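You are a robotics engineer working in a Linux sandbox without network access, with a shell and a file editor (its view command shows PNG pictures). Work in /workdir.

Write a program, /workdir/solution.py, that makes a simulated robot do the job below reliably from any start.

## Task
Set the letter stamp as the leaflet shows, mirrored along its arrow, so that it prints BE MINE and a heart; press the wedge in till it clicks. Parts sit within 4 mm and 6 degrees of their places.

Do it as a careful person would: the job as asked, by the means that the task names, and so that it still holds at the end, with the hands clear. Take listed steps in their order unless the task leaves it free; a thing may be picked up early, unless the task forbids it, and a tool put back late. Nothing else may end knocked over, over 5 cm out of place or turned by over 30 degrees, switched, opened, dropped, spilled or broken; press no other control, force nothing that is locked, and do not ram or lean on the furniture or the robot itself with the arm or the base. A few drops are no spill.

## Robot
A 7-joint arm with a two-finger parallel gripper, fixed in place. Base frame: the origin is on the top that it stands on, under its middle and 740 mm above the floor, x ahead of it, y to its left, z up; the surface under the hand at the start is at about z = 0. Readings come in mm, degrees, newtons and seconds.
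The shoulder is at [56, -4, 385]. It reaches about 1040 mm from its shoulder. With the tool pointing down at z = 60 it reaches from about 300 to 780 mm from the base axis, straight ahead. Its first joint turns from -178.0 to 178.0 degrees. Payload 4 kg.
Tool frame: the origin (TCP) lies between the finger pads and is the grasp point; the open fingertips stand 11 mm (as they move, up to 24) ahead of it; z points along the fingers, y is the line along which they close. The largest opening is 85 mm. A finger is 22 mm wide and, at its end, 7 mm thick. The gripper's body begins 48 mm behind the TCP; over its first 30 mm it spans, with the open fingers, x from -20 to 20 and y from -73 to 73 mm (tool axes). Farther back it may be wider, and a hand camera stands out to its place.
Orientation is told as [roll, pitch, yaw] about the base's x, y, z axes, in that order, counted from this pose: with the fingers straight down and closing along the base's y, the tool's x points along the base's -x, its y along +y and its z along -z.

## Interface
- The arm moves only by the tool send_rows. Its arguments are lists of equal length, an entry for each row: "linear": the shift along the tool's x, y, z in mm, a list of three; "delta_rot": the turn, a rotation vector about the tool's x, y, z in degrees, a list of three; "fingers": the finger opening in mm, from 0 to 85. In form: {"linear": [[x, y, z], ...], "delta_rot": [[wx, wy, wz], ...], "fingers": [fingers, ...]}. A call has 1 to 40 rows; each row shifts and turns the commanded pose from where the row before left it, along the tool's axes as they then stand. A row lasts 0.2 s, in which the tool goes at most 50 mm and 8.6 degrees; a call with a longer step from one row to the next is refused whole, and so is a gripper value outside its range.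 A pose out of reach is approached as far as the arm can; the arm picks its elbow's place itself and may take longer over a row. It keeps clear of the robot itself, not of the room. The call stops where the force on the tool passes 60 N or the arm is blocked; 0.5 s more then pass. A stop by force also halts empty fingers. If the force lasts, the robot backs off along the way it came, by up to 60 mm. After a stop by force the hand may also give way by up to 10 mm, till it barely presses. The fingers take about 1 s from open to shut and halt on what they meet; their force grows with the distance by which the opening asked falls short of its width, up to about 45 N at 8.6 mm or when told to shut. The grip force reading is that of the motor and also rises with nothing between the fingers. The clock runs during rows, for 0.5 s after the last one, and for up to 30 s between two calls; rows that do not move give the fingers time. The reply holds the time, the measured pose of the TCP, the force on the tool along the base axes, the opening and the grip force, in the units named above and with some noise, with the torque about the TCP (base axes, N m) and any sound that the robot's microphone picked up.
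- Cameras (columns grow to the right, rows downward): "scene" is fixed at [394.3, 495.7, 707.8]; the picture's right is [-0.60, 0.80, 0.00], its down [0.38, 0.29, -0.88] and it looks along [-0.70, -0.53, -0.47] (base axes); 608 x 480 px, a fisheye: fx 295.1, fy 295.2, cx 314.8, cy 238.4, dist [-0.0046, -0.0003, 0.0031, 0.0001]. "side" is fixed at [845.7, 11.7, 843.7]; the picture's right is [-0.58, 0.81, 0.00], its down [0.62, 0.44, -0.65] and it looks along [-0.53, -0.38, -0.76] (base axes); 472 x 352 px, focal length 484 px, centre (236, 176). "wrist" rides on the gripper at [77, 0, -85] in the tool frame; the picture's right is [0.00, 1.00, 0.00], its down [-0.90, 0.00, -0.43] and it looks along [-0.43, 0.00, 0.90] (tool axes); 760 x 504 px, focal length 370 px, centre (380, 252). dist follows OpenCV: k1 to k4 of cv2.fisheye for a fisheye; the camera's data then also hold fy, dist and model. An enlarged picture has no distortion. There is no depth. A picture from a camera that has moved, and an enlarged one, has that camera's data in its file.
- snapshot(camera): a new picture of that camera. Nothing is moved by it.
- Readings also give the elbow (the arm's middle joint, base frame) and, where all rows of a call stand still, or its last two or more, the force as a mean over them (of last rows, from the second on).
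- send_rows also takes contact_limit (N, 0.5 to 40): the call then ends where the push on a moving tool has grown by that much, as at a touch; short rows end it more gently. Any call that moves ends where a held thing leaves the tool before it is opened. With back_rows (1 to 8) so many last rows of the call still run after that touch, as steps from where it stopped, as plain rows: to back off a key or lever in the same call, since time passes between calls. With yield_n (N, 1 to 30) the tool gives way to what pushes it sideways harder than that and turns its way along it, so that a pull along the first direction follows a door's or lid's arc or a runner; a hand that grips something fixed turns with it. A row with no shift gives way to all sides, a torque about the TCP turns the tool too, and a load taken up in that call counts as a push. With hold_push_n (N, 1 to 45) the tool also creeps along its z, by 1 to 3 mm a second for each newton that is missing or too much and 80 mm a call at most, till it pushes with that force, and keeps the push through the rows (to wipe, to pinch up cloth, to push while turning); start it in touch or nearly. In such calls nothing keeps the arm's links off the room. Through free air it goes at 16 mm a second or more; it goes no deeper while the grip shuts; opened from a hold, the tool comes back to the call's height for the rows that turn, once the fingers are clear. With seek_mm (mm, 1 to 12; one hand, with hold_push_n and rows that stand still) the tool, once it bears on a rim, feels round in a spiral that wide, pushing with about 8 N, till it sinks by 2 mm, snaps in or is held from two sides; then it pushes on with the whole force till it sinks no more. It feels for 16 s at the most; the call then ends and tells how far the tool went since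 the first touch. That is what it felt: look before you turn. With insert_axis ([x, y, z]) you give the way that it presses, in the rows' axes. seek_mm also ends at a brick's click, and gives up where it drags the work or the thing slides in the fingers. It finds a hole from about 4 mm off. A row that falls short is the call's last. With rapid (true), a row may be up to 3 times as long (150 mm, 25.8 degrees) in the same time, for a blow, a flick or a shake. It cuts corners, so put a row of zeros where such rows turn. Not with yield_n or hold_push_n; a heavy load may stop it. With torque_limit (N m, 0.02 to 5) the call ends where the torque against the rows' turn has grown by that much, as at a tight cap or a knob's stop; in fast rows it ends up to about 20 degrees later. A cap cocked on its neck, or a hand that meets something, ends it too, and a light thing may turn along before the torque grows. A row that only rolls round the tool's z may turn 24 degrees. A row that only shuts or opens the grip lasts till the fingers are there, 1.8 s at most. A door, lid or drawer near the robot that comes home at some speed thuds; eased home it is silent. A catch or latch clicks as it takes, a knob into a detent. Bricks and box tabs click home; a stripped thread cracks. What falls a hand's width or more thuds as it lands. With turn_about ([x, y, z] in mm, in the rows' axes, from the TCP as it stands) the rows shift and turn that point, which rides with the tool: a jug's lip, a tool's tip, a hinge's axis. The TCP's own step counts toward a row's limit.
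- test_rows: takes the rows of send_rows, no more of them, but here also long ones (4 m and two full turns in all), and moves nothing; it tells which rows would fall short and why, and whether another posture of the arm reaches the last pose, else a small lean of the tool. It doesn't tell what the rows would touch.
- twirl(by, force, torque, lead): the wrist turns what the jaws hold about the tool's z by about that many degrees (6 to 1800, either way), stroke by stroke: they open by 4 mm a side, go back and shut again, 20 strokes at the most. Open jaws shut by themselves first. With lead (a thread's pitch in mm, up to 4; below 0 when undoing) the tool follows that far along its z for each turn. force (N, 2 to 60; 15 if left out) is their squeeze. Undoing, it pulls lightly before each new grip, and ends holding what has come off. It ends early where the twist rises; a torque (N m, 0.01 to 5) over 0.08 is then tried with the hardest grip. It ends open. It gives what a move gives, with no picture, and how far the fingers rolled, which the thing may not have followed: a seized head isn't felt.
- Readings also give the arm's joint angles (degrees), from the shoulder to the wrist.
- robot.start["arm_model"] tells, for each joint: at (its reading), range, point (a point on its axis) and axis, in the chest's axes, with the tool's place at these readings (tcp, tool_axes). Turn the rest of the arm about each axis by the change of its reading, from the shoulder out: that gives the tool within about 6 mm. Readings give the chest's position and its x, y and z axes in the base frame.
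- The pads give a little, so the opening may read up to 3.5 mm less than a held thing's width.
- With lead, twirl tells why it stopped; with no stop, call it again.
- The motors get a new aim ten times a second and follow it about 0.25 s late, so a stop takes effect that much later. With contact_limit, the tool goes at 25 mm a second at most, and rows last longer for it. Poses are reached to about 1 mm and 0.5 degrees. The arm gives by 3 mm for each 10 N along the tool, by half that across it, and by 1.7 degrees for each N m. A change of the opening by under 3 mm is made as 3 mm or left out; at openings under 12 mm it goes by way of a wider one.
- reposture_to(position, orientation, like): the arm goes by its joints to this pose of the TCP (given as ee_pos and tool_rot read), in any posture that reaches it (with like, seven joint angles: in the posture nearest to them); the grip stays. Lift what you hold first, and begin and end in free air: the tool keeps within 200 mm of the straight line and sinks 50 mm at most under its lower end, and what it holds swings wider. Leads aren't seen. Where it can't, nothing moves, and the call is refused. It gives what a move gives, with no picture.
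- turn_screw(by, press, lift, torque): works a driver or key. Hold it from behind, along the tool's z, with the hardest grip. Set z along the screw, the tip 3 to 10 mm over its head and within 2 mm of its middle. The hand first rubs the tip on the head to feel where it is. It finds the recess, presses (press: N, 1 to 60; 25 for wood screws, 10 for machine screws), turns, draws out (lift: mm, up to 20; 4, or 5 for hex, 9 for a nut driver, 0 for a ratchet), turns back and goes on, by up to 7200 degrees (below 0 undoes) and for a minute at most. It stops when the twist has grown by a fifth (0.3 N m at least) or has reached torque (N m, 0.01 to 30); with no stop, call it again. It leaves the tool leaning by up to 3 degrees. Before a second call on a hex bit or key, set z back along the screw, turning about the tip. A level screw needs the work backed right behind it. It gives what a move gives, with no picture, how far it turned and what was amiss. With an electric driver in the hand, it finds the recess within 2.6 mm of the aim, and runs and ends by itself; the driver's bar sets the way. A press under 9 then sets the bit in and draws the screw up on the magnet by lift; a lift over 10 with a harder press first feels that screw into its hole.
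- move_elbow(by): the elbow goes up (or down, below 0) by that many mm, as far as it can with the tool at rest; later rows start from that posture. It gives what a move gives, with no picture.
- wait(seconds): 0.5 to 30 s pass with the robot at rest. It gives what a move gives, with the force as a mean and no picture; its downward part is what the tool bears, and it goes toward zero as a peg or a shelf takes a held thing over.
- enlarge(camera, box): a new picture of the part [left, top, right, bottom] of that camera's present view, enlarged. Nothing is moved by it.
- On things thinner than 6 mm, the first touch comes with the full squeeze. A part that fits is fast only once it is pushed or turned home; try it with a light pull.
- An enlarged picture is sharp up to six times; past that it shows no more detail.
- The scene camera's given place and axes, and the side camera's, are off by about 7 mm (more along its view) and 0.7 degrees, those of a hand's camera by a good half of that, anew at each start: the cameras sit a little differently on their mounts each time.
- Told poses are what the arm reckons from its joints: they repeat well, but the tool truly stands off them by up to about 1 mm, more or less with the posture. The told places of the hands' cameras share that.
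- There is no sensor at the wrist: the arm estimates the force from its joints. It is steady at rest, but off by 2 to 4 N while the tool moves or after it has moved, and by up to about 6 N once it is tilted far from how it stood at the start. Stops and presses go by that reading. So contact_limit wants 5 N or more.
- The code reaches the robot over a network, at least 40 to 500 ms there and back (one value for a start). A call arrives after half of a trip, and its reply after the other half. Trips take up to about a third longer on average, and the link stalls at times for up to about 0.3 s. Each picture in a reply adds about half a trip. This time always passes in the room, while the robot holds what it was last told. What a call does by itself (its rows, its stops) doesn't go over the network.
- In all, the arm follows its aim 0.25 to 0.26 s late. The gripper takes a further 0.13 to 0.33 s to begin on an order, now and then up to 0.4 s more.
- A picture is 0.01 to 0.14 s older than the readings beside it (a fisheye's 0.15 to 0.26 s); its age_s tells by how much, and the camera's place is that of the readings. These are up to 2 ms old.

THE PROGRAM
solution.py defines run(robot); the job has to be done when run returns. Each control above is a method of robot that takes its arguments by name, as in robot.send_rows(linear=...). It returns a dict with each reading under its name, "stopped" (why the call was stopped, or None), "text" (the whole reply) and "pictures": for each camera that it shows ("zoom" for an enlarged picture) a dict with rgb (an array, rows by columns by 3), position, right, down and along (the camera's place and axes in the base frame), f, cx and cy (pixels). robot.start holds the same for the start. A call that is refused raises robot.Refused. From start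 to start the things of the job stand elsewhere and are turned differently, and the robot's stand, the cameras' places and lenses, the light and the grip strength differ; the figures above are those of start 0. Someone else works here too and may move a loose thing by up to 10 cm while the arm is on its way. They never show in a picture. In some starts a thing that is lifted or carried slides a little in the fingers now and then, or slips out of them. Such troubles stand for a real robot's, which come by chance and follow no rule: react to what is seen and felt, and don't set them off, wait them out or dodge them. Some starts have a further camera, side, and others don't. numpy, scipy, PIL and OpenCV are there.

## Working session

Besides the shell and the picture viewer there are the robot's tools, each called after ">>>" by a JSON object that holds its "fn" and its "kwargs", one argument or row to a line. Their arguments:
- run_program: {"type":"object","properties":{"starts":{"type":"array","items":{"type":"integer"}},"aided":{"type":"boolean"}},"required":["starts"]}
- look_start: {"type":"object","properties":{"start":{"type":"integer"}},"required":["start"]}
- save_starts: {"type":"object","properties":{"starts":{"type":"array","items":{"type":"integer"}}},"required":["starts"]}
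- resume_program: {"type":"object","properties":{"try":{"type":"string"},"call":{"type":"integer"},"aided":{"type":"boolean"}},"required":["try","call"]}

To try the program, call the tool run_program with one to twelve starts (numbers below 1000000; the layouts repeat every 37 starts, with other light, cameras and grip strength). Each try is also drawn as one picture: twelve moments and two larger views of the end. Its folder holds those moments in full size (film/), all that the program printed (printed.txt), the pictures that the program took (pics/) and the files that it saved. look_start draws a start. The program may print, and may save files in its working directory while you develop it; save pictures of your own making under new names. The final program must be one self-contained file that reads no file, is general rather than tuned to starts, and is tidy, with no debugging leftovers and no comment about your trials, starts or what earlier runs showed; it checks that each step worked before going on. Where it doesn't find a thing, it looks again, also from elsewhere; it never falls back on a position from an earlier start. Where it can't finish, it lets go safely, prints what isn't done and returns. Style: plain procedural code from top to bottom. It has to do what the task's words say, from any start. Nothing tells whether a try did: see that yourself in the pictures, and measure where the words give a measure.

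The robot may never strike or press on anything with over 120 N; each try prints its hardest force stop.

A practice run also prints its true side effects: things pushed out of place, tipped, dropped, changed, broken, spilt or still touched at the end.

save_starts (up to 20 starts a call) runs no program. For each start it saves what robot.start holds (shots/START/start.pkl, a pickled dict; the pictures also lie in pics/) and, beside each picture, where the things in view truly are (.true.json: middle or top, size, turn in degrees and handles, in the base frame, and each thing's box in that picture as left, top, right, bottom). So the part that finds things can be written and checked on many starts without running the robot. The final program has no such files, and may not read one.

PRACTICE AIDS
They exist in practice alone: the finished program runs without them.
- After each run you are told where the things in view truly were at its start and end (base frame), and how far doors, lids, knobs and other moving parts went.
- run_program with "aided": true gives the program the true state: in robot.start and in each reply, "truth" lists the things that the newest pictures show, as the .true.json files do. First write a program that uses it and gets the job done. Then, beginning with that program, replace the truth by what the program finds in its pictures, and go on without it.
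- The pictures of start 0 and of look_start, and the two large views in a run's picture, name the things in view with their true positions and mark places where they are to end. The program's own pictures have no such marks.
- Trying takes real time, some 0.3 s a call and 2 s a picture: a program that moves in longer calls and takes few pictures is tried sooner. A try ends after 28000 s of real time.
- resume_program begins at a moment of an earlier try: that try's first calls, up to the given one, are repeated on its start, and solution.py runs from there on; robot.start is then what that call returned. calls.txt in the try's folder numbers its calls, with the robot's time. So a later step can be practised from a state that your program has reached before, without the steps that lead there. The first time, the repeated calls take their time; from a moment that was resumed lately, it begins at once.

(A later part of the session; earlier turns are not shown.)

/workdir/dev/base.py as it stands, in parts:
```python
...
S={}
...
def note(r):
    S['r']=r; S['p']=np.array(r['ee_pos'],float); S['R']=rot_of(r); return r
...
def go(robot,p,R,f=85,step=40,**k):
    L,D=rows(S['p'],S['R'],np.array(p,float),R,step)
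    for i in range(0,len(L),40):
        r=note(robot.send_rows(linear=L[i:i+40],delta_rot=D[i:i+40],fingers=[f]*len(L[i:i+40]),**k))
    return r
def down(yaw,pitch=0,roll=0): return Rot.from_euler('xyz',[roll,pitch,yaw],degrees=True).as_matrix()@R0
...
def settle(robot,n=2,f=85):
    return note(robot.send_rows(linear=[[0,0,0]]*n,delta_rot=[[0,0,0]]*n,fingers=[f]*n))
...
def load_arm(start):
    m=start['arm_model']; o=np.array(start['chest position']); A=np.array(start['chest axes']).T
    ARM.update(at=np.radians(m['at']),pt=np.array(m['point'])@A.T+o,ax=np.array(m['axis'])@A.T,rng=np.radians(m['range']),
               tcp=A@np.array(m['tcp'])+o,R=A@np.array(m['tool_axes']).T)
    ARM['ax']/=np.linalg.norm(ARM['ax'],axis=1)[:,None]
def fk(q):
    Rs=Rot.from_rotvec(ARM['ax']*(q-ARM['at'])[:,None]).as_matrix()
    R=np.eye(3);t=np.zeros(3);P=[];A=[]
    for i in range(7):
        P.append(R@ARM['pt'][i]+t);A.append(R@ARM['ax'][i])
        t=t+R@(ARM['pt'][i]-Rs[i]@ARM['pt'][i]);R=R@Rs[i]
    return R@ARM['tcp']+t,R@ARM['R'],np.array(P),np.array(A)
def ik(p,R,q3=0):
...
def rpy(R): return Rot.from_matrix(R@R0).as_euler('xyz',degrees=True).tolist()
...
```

View /workdir/pics/a.png

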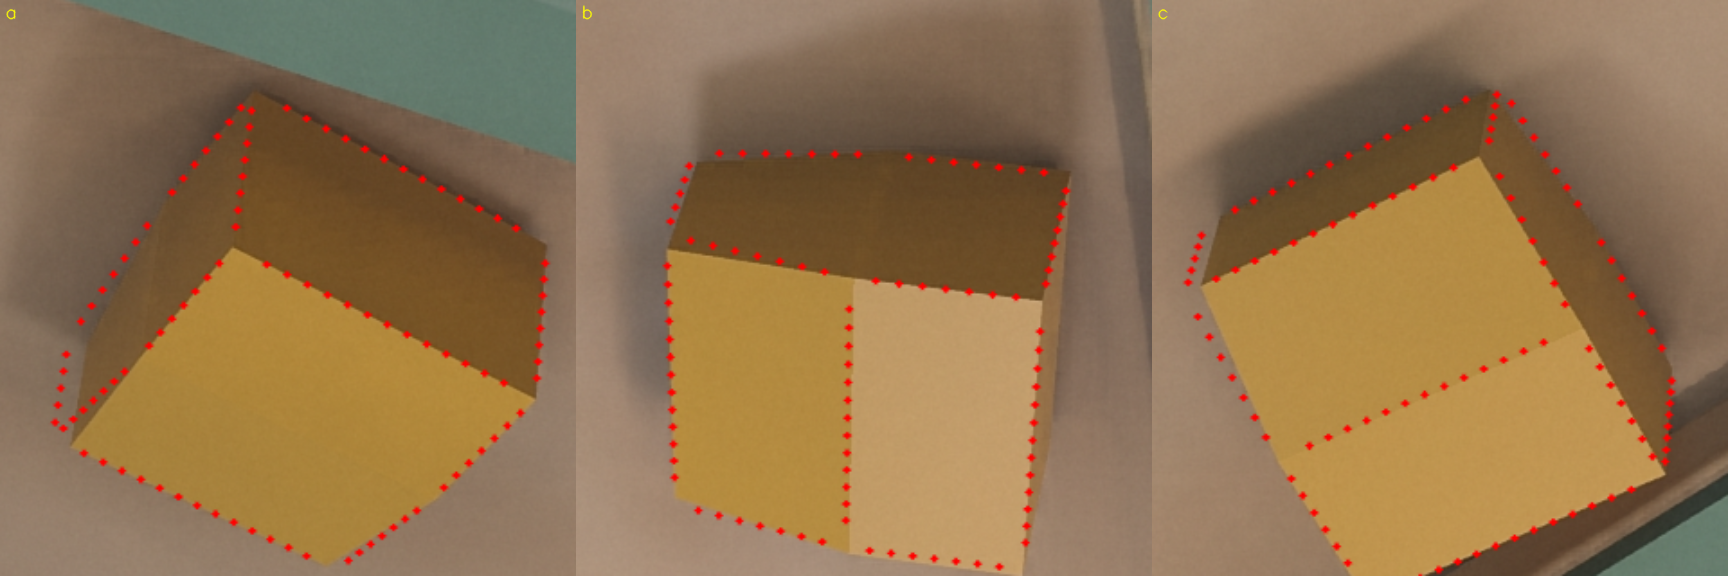

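```bash
cd /workdir; cat dev/base.py > solution.py; cat >> solution.py <<'E'
def run(robot):
    note(robot.start); load_arm(robot.start)
    def show(n,r): print(n,r['ee_pos'],r['tool_rot'][2],'F',r['wrist_force'],r['opening'],r['stopped'])
    R=down(135)
    H=np.array([492.45,104.35,0]);ex=np.array([-1,-1,0])/2**.5;ey=np.array([1,-1,0])/2**.5
    q=ik(H+[0,0,90],R)[0]; note(robot.reposture_to(position=(H+[0,0,90]).tolist(),orientation=rpy(R),like=q.tolist()))
    show('rest',settle(robot,6,0))
    for d in ([.3,0,0],[.3,0,0],[0,.5,0],[0,-1,0],[0,0,0],[0,0,.5]):
        show(str(d),go(robot,S['p']+d,S['R'],0))
    go(robot,H+[0,0,45],R,0)
    show('floor',go(robot,H+[0,0,30],R,0,step=1,contact_limit=6)); show(' ',settle(robot,3,0)); show(' ',settle(robot,3,0))
    go(robot,H+[0,0,42],R,0)
    show('side',go(robot,H+[0,0,42]+ey*14,R,0,step=1,contact_limit=15));show(' ',settle(robot,3,0))
    go(robot,H+[0,0,42],R,0);go(robot,H+[0,0,60],R,0)
    for f in (0,30,50):
        P=H-ey*25-ex*40
        go(robot,P+[0,0,55],R,f);settle(robot,4,f)
        show(f'rail{f}',go(robot,P+[0,0,40],R,f,step=1,contact_limit=6));show(' ',settle(robot,3,f))
        go(robot,P+[0,0,60],R,f)
    go(robot,P+[0,0,100],R,0)
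    A=np.array([330,250,60.]);B=np.array([560,470,60.])
    R=down(-140)
    qa=ik(A,R)[0];note(robot.reposture_to(position=(A+[0,0,60]).tolist(),orientation=rpy(R),like=qa.tolist()))
    qb=ik(B,R)[0];Z=[fk(np.radians(qa+(qb-qa)*t))[0].round(1).tolist() for t in np.linspace(0,1,5)];print(Z)
    robot.snapshot(camera='side')
E
```

```text
(no output)
```

>>> {"fn": "run_program", "kwargs": {
  "starts": [34],
  "aided": true
}}

```text
start 34: the program ran to its end; ended at 63 s after 35 calls; force stops 0; side effects: none; picture: runs/008_start34/film.png
truly, at the start (base frame, mm): letter b block middle [476.0, 211.0, 20.0], turned 55.0 degrees; letter e block middle [243.0, -60.0, 20.0], turned 8.0 degrees; dark spacer block middle [423.0, 172.0, 18.0], turned -138.0 degrees; letter m block middle [356.0, -43.0, 20.0], turned -145.0 degrees; letter i block middle [595.0, 334.0, 20.0], turned 99.0 degrees; letter n block middle [689.0, 257.0, 20.0], turned 3.0 degrees; letter e block middle [540.0, 52.0, 20.0], turned 144.0 degrees; heart block middle [310.0, -107.0, 20.0], turned -143.0 degrees; yellow wedge middle [421.0, 255.0, 6.0], turned 124.0 degrees; stamp holder middle [492.0, 103.0, 17.0], turned -135.0 degrees; green project board middle [494.0, 105.0, 4.0], turned -135.0 degrees; letter l block middle [253.0, -1.0, 20.0], turned -123.0 degrees; letter o block middle [681.0, 150.0, 20.0], turned -145.0 degrees
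truly, at the end (base frame, mm): letter b block middle [476.0, 211.0, 20.0], turned 55.0 degrees; letter e block middle [243.0, -60.0, 20.0], turned 8.0 degrees; dark spacer block middle [423.0, 172.0, 18.0], turned -138.0 degrees; letter m block middle [356.0, -43.0, 20.0], turned -145.0 degrees; letter i block middle [595.0, 334.0, 20.0], turned 99.0 degrees; letter n block middle [689.0, 257.0, 20.0], turned 3.0 degrees; letter e block middle [540.0, 52.0, 20.0], turned 144.0 degrees; heart block middle [310.0, -107.0, 20.0], turned -143.0 degrees; yellow wedge middle [421.0, 255.0, 6.0], turned 124.0 degrees; stamp holder middle [493.0, 103.0, 17.0], turned -135.0 degrees; green project board middle [494.0, 104.0, 4.0], turned -135.0 degrees; letter l block middle [253.0, -2.0, 20.0], turned -123.0 degrees; letter o block middle [681.0, 150.0, 20.0], turned -145.0 degrees
rest [492.4, 104.7, 89.7] 135.0 F [-1.3, -0.2, 0.9] 0.0 None
[0.3, 0, 0] [492.4, 104.6, 89.7] 134.9 F [-1.4, -0.3, 1.0] 0.0 None
[0.3, 0, 0] [492.4, 104.6, 89.7] 135.0 F [-1.3, -0.4, 1.0] 0.0 None
[0, 0.5, 0] [492.4, 104.6, 89.7] 134.9 F [-1.2, -0.3, 0.9] 0.0 None
[0, -1, 0] [492.9, 103.7, 90.0] 134.9 F [-0.9, -0.2, 0.4] 0.0 None
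[0, 0, 0] [492.8, 103.8, 89.9] 134.9 F [-1.0, -0.2, 0.5] 0.0 None
[0, 0, 0.5] [492.9, 103.6, 90.9] 134.9 F [-1.3, -1.7, 0.4] 0.0 None
floor [492.0, 104.3, 37.9] 135.0 F [-1.9, -1.6, 0.7] 0.0 stopped in row 11: the force on the tool changed by as much as was asked; the commanded pose now lies on the row's line, as far along as the tool got
  [492.0, 104.4, 37.9] 135.0 F [-1.9, -1.6, 0.6] 0.0 None
  [492.0, 104.4, 37.9] 135.0 F [-1.9, -1.5, 0.6] 0.0 None
side [496.0, 100.3, 42.3] 135.4 F [-8.2, 5.6, 2.9] 0.0 None
  [496.1, 100.3, 42.3] 135.4 F [-8.1, 5.5, 2.8] 0.0 None
rail0 [503.0, 150.1, 48.7] 134.8 F [-1.5, -1.4, 1.3] 0.0 stopped in row 9: the force on the tool changed by as much as was asked; the commanded pose now lies on the row's line, as far along as the tool got
  [503.0, 150.1, 48.7] 134.8 F [-1.7, -1.4, 1.1] 0.0 None
rail30 [503.5, 150.3, 48.5] 134.9 F [-2.0, -1.9, 1.8] 29.9 stopped in row 10: the force on the tool changed by as much as was asked; the commanded pose now lies on the row's line, as far along as the tool got
  [503.5, 150.3, 48.5] 134.9 F [-2.0, -1.9, 1.3] 29.9 None
rail50 [503.1, 150.3, 45.9] 135.2 F [-0.7, -1.0, -0.4] 50.0 stopped in row 14: the force on the tool changed by as much as was asked; the commanded pose now lies on the row's line, as far along as the tool got
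  [503.3, 150.4, 45.9] 135.2 F [-0.6, -0.9, -0.4] 50.0 None
[[330.0, 250.0, 60.0], [403.2, 318.7, 44.7], [467.6, 379.9, 40.7], [520.5, 431.0, 46.4], [560.0, 470.0, 60.0]]
```

```bash
cd /workdir; cat dev/base.py > solution.py; cat >> solution.py <<'E'
def run(robot):
    note(robot.start); load_arm(robot.start)
    R=down(-140)
    A=np.array([330,250,41.]);B=np.array([560,470,41.])
    qa=ik(A,R)[0];note(robot.reposture_to(position=(A+[0,0,60]).tolist(),orientation=rpy(R),like=qa.tolist()))
    settle(robot,6,0);go(robot,A,R,0,step=10)
    qb=ik(B,R)[0];print([fk(np.radians(qa+(qb-qa)*t))[0].round(1).tolist() for t in np.linspace(0,1,9)])
    r=note(robot.reposture_to(position=B.tolist(),orientation=rpy(R),like=qb.tolist()));print(r['text'])
    go(robot,S['p']+[0,0,80],R,0)
    print(go(robot,[900,700,100],R,0)['text'][:600])
E
```

```text
(no output)
```

>>> {"fn": "run_program", "kwargs": {
  "starts": [34],
  "aided": true
}}

```text
start 34: the program ran to its end; ended at 21 s after 6 calls; force stops 0; side effects: none; picture: runs/009_start34/film.png
truly, at the start (base frame, mm): letter b block middle [476.0, 211.0, 20.0], turned 55.0 degrees; letter e block middle [243.0, -60.0, 20.0], turned 8.0 degrees; dark spacer block middle [423.0, 172.0, 18.0], turned -138.0 degrees; letter m block middle [356.0, -43.0, 20.0], turned -145.0 degrees; letter i block middle [595.0, 334.0, 20.0], turned 99.0 degrees; letter n block middle [689.0, 257.0, 20.0], turned 3.0 degrees; letter e block middle [540.0, 52.0, 20.0], turned 144.0 degrees; heart block middle [310.0, -107.0, 20.0], turned -143.0 degrees; yellow wedge middle [421.0, 255.0, 6.0], turned 124.0 degrees; stamp holder middle [492.0, 103.0, 17.0], turned -135.0 degrees; green project board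 middle [494.0, 105.0, 4.0], turned -135.0 degrees; letter l block middle [253.0, -1.0, 20.0], turned -123.0 degrees; letter o block middle [681.0, 150.0, 20.0], turned -145.0 degrees
truly, at the end (base frame, mm): letter b block middle [476.0, 211.0, 20.0], turned 55.0 degrees; letter e block middle [243.0, -60.0, 20.0], turned 8.0 degrees; dark spacer block middle [423.0, 172.0, 18.0], turned -138.0 degrees; letter m block middle [356.0, -43.0, 20.0], turned -145.0 degrees; letter i block middle [595.0, 334.0, 20.0], turned 99.0 degrees; letter n block middle [689.0, 257.0, 20.0], turned 3.0 degrees; letter e block middle [540.0, 52.0, 20.0], turned 144.0 degrees; heart block middle [310.0, -107.0, 20.0], turned -143.0 degrees; yellow wedge middle [421.0, 255.0, 6.0], turned 124.0 degrees; letter o block middle [681.0, 150.0, 20.0], turned -145.0 degrees; stamp holder middle [492.0, 103.0, 17.0], turned -135.0 degrees; green project board middle [494.0, 105.0, 4.0], turned -135.0 degrees
[[330.0, 250.0, 41.0], [367.2, 284.9, 30.6], [402.7, 318.3, 23.5], [436.1, 349.9, 19.5], [467.1, 379.4, 18.7], [495.2, 406.5, 20.7], [520.2, 430.7, 25.3], [541.9, 452.0, 32.1], [560.0, 470.0, 41.0]]
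time_s: 17.8
ee_pos: [559.6, 470.3, 40.6]
tool_rot: [0.1, 0.1, -140.1]
wrist_force: [-0.5, -1.9, 0.5]
torque: [0.28, -0.07, -0.09]
opening: 0.0
finger_force: 24.2
joint angles: [43.3, 74.8, 0.4, 42.5, -0.3, 62.5, -3.2]
elbow: [359.2, 274.9, 495.0]
chest position: [0.1, 0.2, 384.8]
chest axes: [[1.0, 0.0, 0.0], [0.0, 1.0, 0.0], [0.0, 0.0, 1.0]]
time_s: 21.0
ee_pos: [600.5, 497.5, 118.0]
tool_rot: [0.1, 0.2, -139.9]
wrist_force: [-1.0, 0.1, 0.3]
torque: [0.12, -0.1, 0.03]
opening: 0.0
finger_force: 24.0
joint angles: [42.6, 85.6, 0.9, 2.5, -0.7, 91.8, -2.5]
elbow: [372.1, 280.1, 417.0]
out of reach, approached as far as the arm can: row 2 (row 2: joint 4 at its end (1 is at the shoulder); short by 26.0 mm and 0.0 degrees)
joints allow a turn about the tool's z of: [170.0, -170.0]
chest position: [0.1, 0.2, 384.8]
chest axes: [[1.0, 0.0, 0.0], [0.0, 1.0, 0.0], [0.0, 0.0, 1.0]]
```

```bash
cd /workdir && ls -la . dev runs && cat dev/base.py && cat dev/core0.py && cat tab.py mont.py
```

```text
.:
total 28976
drwxr-xr-x  7 agent agent     4096 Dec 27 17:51 .
drwxr-xr-x 22 root  root      4096 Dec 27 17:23 ..
-rw-r--r--  1 agent agent      770 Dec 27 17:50 cal.pkl
drwxr-xr-x  2 agent agent     4096 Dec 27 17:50 dev
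-rw-r--r--  1 agent agent 29594623 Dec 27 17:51 glyph.pkl
-rw-r--r--  1 agent agent      601 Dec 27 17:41 mont.py
drwxr-xr-x  2 agent agent     4096 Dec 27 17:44 pics
-rw-r--r--  1 agent agent     2362 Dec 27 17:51 rel.pkl
drwxr-xr-x 10 agent agent     4096 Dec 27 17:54 runs
drwxr-xr-x 39 agent agent     4096 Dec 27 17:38 shots
-rw-r--r--  1 agent agent     4430 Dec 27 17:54 solution.py
drwxr-xr-x  3 agent agent     4096 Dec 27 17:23 start0
-rw-r--r--  1 agent agent     1642 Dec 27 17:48 t1.py
-rw-r--r--  1 agent agent     1677 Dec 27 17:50 t2.py
-rw-r--r--  1 agent agent     3356 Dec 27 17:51 t3.py
-rw-r--r--  1 agent agent     1989 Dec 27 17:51 t4.py
-rw-r--r--  1 agent agent     1902 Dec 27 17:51 t5.py
-rw-r--r--  1 agent agent     1000 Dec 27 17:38 tab.py

dev:
total 20
drwxr-xr-x 2 agent agent 4096 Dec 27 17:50 .
drwxr-xr-x 7 agent agent 4096 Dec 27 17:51 ..
-rw-r--r-- 1 agent agent 3842 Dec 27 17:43 base.py
-rw-r--r-- 1 agent agent 3358 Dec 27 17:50 core0.py
-rw-r--r-- 1 agent agent 1100 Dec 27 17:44 grid.py

runs:
total 40
drwxr-xr-x 10 agent agent 4096 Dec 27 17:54 .
drwxr-xr-x  7 agent agent 4096 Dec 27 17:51 ..
drwxr-xr-x  3 agent agent 4096 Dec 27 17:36 002_start1
drwxr-xr-x  4 agent agent 4096 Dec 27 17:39 004_start0
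drwxr-xr-x  4 agent agent 4096 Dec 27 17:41 005_start0
drwxr-xr-x  4 agent agent 4096 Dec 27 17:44 006_start0
drwxr-xr-x  4 agent agent 4096 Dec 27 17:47 007_start21
drwxr-xr-x  4 agent agent 4096 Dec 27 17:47 007_start34
drwxr-xr-x  4 agent agent 4096 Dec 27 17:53 008_start34
drwxr-xr-x  4 agent agent 4096 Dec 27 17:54 009_start34
import numpy as np, cv2, pickle
from scipy.spatial.transform import Rotation as Rot
R0=np.diag([-1.,1,-1])
S={}
def rot_of(r): return Rot.from_euler('xyz',r['tool_rot'],degrees=True).as_matrix()@R0
def note(r):
    S['r']=r; S['p']=np.array(r['ee_pos'],float); S['R']=rot_of(r); return r
def rows(p0,R0_,p1,R1,step=40,turn=8):
    rv=Rot.from_matrix(R0_.T@R1).as_rotvec()
    n=int(max(1,np.ceil(np.linalg.norm(p1-p0)/step),np.ceil(np.degrees(np.linalg.norm(rv))/turn)))
    L=[];D=[];R=R0_
    for i in range(n):
        L.append((R.T@(p1-p0)/n).tolist());D.append(np.degrees(rv/n).tolist());R=R@Rot.from_rotvec(rv/n).as_matrix()
    return L,D
def go(robot,p,R,f=85,step=40,**k):
    L,D=rows(S['p'],S['R'],np.array(p,float),R,step)
    for i in range(0,len(L),40):
        r=note(robot.send_rows(linear=L[i:i+40],delta_rot=D[i:i+40],fingers=[f]*len(L[i:i+40]),**k))
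    return r
def down(yaw,pitch=0,roll=0): return Rot.from_euler('xyz',[roll,pitch,yaw],degrees=True).as_matrix()@R0
CAM_P=np.array([77.,0,-85]); _a=np.radians(25.5)
CAM_R=np.array([[0,1,0],[-np.cos(_a),0,-np.sin(_a)],[-np.sin(_a),0,np.cos(_a)]]).T
def cam_now(): return S['p']+S['R']@CAM_P, S['R']@CAM_R
def zoom_at(robot,P,half):
    c,R=cam_now(); q=R.T@(np.array(P,float)-c); u=380+369.9*q[0]/q[2]; v=252+369.9*q[1]/q[2]
    h=max(42,369.9*half/q[2]); w=h*760/504
    u=np.clip(u,w,760-w); v=np.clip(v,h,504-h)
    return robot.enlarge(camera='wrist',box=[int(u-w),int(v-h),int(u+w),int(v+h)])['pictures']['zoom']
def view_pose(P,yaw,dist,off,pitch=0):
    R=down(yaw,pitch); a=np.radians(off)
    d=R@np.array([-np.sin(a),0,np.cos(a)])
    return np.array(P,float)-d*dist-R@CAM_P,R
def settle(robot,n=2,f=85):
    return note(robot.send_rows(linear=[[0,0,0]]*n,delta_rot=[[0,0,0]]*n,fingers=[f]*n))
ARM={}
def load_arm(start):
    m=start['arm_model']; o=np.array(start['chest position']); A=np.array(start['chest axes']).T
    ARM.update(at=np.radians(m['at']),pt=np.array(m['point'])@A.T+o,ax=np.array(m['axis'])@A.T,rng=np.radians(m['range']),
               tcp=A@np.array(m['tcp'])+o,R=A@np.array(m['tool_axes']).T)
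    ARM['ax']/=np.linalg.norm(ARM['ax'],axis=1)[:,None]
def fk(q):
    Rs=Rot.from_rotvec(ARM['ax']*(q-ARM['at'])[:,None]).as_matrix()
    R=np.eye(3);t=np.zeros(3);P=[];A=[]
    for i in range(7):
        P.append(R@ARM['pt'][i]+t);A.append(R@ARM['ax'][i])
        t=t+R@(ARM['pt'][i]-Rs[i]@ARM['pt'][i]);R=R@Rs[i]
    return R@ARM['tcp']+t,R@ARM['R'],np.array(P),np.array(A)
def ik(p,R,q3=0):
    w=p-309.5*R[:,2]; az=np.arctan2(w[1],w[0]-60)
    q=np.array([az,.6,q3,1.6,0,.9,0.])
    for it in range(60):
        t,Rq,P,A=fk(q)
        e=np.r_[(p-t)/300,Rot.from_matrix(R@Rq.T).as_rotvec()]
        if np.abs(e).max()<1e-4:break
        J=np.vstack([np.cross(A,t-P).T/300,A.T]);J[:,2]=0
        d=J.T@np.linalg.solve(J@J.T+1e-4*np.eye(6),e); q+=d*min(1,.5/np.abs(d).max())
    q=(q+np.pi)%(2*np.pi)-np.pi
    if abs(q[4])>np.pi/2: q[4]+=np.pi;q[5]*=-1;q[6]+=np.pi
    q=(q+np.pi)%(2*np.pi)-np.pi
    return np.degrees(q),np.abs(e).max()
def rpy(R): return Rot.from_matrix(R@R0).as_euler('xyz',degrees=True).tolist()
def post(robot,p,R,q3=0):
    p=np.array(p,float); q,e=ik(p,R,q3); t0=S['r']['time_s']
    r=note(robot.reposture_to(position=p.tolist(),orientation=rpy(R),like=q.tolist()))
    print('post',np.round(p,1),np.round(rpy(R),1),np.round(q,1),'->',r['ee_pos'],r['tool_rot'],r['joint angles'],round(r['time_s']-t0,1),r['stopped'])
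    return r
def zoom_fixed(robot,name,P,half):
    c=robot.start['pictures'][name]; H,W=c['rgb'].shape[:2]
    q=np.array([c['right'],c['down'],c['along']])@(np.array(P)-c['position']); u=c['cx']+c['f']*q[0]/q[2]; v=c['cy']+c['f']*q[1]/q[2]
    h=c['f']*half/q[2]; w=h*W/H
    return robot.enlarge(camera=name,box=[int(max(0,u-w)),int(max(0,v-h)),int(min(W,u+w)),int(min(H,v+h))])['pictures']['zoom']
import numpy as np,cv2
from scipy.spatial.transform import Rotation
from scipy.ndimage import gaussian_filter1d
def frame(R=np.eye(3),p=(0,0,0)):
    T=np.eye(4);T[:3,:3]=R;T[:3,3]=p;return T
def unit(v): return v/np.maximum(np.linalg.norm(v,axis=-1,keepdims=True),1e-9)
def apply(T,P): return np.asarray(P,float)@T[:3,:3].T+T[:3,3]
def mk(p):
    R=Rotation.from_matrix(np.array([p['right'],p['down'],p['along']]).T).as_matrix()
    return dict(told=frame(R,p['position']),f=p['f'],c=np.array([p['cx'],p['cy']])-.5,log=np.log(cv2.GaussianBlur(p['rgb'].astype(np.float32),(0,0),.8)+8),rgb=p['rgb'])
def project(v,cam,P):
    q=(P-cam[:3,3])@cam[:3,:3]; return q[...,:2]/q[...,2:]*v['f']+v['c']
def edges(segs,step=2):
    P=[];T=[];N=[];I=[]
    for i,(a,b,n1,n2) in enumerate(segs):
        a=np.array(a,float);b=np.array(b,float);n=max(2,int(np.linalg.norm(b-a)/step))
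        for t in (np.arange(n)+.5)/n: P.append(a+(b-a)*(.5+(t-.5)*.85));T.append(unit(b-a));N.append([n1,n2]);I.append(i)
    return dict(P=np.array(P),T=np.array(T),N=np.array(N,float),I=np.array(I))
def prism(prof,hy):
    S=[];n=len(prof);nr=[]
    for i in range(n):
        d=np.subtract(prof[(i+1)%n],prof[i]);nr.append(unit(np.array([d[1],0,-d[0]],float)))
    for i in range(n):
        (x,z),(x2,z2)=prof[i],prof[(i+1)%n]
        S.append(([x,-hy,z],[x,hy,z],nr[i-1],nr[i]))
        for s in (-1,1): S.append(([x,s*hy,z],[x2,s*hy,z2],nr[i],[0,s,0]))
    return S
def flat(poly,z): return [((*poly[i-1],z),(*poly[i],z),(0,0,1),(0,0,1)) for i in range(len(poly))]
def measure(m,v,T,M,reach):
    cam=v['told']@M;P=apply(T,m['P']);D=m['T']@T[:3,:3].T;ray=unit(P-cam[:3,3])
    vis=((m['N']@T[:3,:3].T*ray[:,None]).sum(-1)<-.12).any(1)
    n=unit(np.cross(ray,D));px=np.linalg.norm(P-cam[:3,3],axis=1).mean()/v['f']
    k=int(reach/px)+4;s=np.arange(-k,k+1)*px
    Q=P[:,None,None]+n[:,None,None]*s[None,:,None,None]+D[:,None,None]*np.linspace(-.8,.8,5)[None,None,:,None]
    uv=project(v,cam,Q).astype(np.float32);H,W=v['log'].shape[:2]
    vis&=((uv>1)&(uv<[W-2,H-2])).all((1,2,3))
    pr=cv2.remap(v['log'],uv.reshape(len(P),-1,2),None,cv2.INTER_LINEAR).reshape(len(P),len(s),5,3).mean(2)
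    sg=max(1,reach/px/8);g=np.linalg.norm(gaussian_filter1d(pr,sg,axis=1,order=1,mode='nearest'),axis=2)*sg*2.5
    pk=(g[:,1:-1]>=g[:,:-2])&(g[:,1:-1]>=g[:,2:]);i=np.argmax(pk*np.minimum(g[:,1:-1],.25)*np.exp(-(s[1:-1]/reach)**2),1)+1;r=np.arange(len(P))
    a,b,c=g[r,i-1],g[r,i],g[r,i+1];off=s[i]+px*np.clip(.5*(a-c)/np.minimum(a-2*b+c,-1e-9),-1,1)
    w=np.clip(b/.2,0,1)*vis*(b>.05)
    return P,n,off,w,cam
def step(T,d,c): 
    R=Rotation.from_rotvec(d[3:]).as_matrix();return frame(R@T[:3,:3],T[:3,3]+d[:3])
def align(m,V,T,M,reaches,pT,pM):
    for reach in reaches:
        A=[];B=[];Wt=[]
        for v in V:
            P,n,off,w,cam=measure(m,v,T,M,reach);R=cam[:3,:3]
            A.append(np.c_[n,np.cross(P-T[:3,3],n),-n@R,-np.cross(P-cam[:3,3],n)@R]);B.append(off);Wt.append(w)
        A=np.vstack(A);B=np.concatenate(B);Wt=np.concatenate(Wt);d=np.zeros(12)
        for it in range(6):
            w=Wt/(1+((B-A@d)/(reach*(.6 if it<2 else .25)))**2)**2
            d=np.linalg.solve(A.T@(A*w[:,None])+np.diag(np.r_[pT,pM]),A.T@(w*B))
        T=step(T,d[:6],None);M=M@frame(Rotation.from_rotvec(d[9:]).as_matrix(),d[6:9])
    return T,M,np.sqrt((w*(B-A@d)**2).sum()/w.sum())
import json,glob,pickle,numpy as np
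def truth(s):
    T={}
    for f in glob.glob(f'shots/{s}/pics/*.true.json'):
        for t in json.load(open(f))['things']:
            T[(t['name'],tuple(t['centre']))]=t
    return [t for k,t in sorted(T.items())]
if __name__=='__main__':
  for s in range(37):
    d=pickle.load(open(f'shots/{s}/start.pkl','rb'))
    T=truth(s)
    h=[t for t in T if 'holder' in t['name']]
    l=[t for t in T if 'leaflet' in t['name']]
    o=[]
    for t in T:
        c=t['centre']; n=t['name'].replace('letter ','').replace(' block','').replace('yellow ','').replace('dark ','')
        if any(k in n for k in('holder','board','leaflet')): continue
        r=np.hypot(c[0],c[1])
        if (t['tilt']!=(90 if n=='wedge' else 0)) or r>780 or r<290: o.append(f"{n}:t{t['tilt']} r{r:.0f} z{t['foot_top_z'][0]:.0f}-{t['foot_top_z'][1]:.0f}")
    print(s,len(T),[int(x) for x in d['ee_pos']],'side' in d['pictures'],'H',h and (h[0]['centre'][:2],h[0]['yaw']),'|',' | '.join(o))
import cv2,numpy as np,pickle,sys
def mont(ims,names,cols,path,scale=1.0):
    I=[]
    for im,n in zip(ims,names):
        im=np.ascontiguousarray(im[...,::-1]) 
        if scale!=1: im=cv2.resize(im,None,fx=scale,fy=scale,interpolation=cv2.INTER_AREA)
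        cv2.putText(im,str(n),(5,18),0,.6,(0,255,255),1,cv2.LINE_AA); I.append(im)
    h=max(i.shape[0] for i in I); w=max(i.shape[1] for i in I)
    I=[cv2.copyMakeBorder(i,0,h-i.shape[0],0,w-i.shape[1],0) for i in I]
    while len(I)%cols: I.append(I[0]*0)
    cv2.imwrite(path,np.vstack([np.hstack(I[i:i+cols]) for i in range(0,len(I),cols)]))
```

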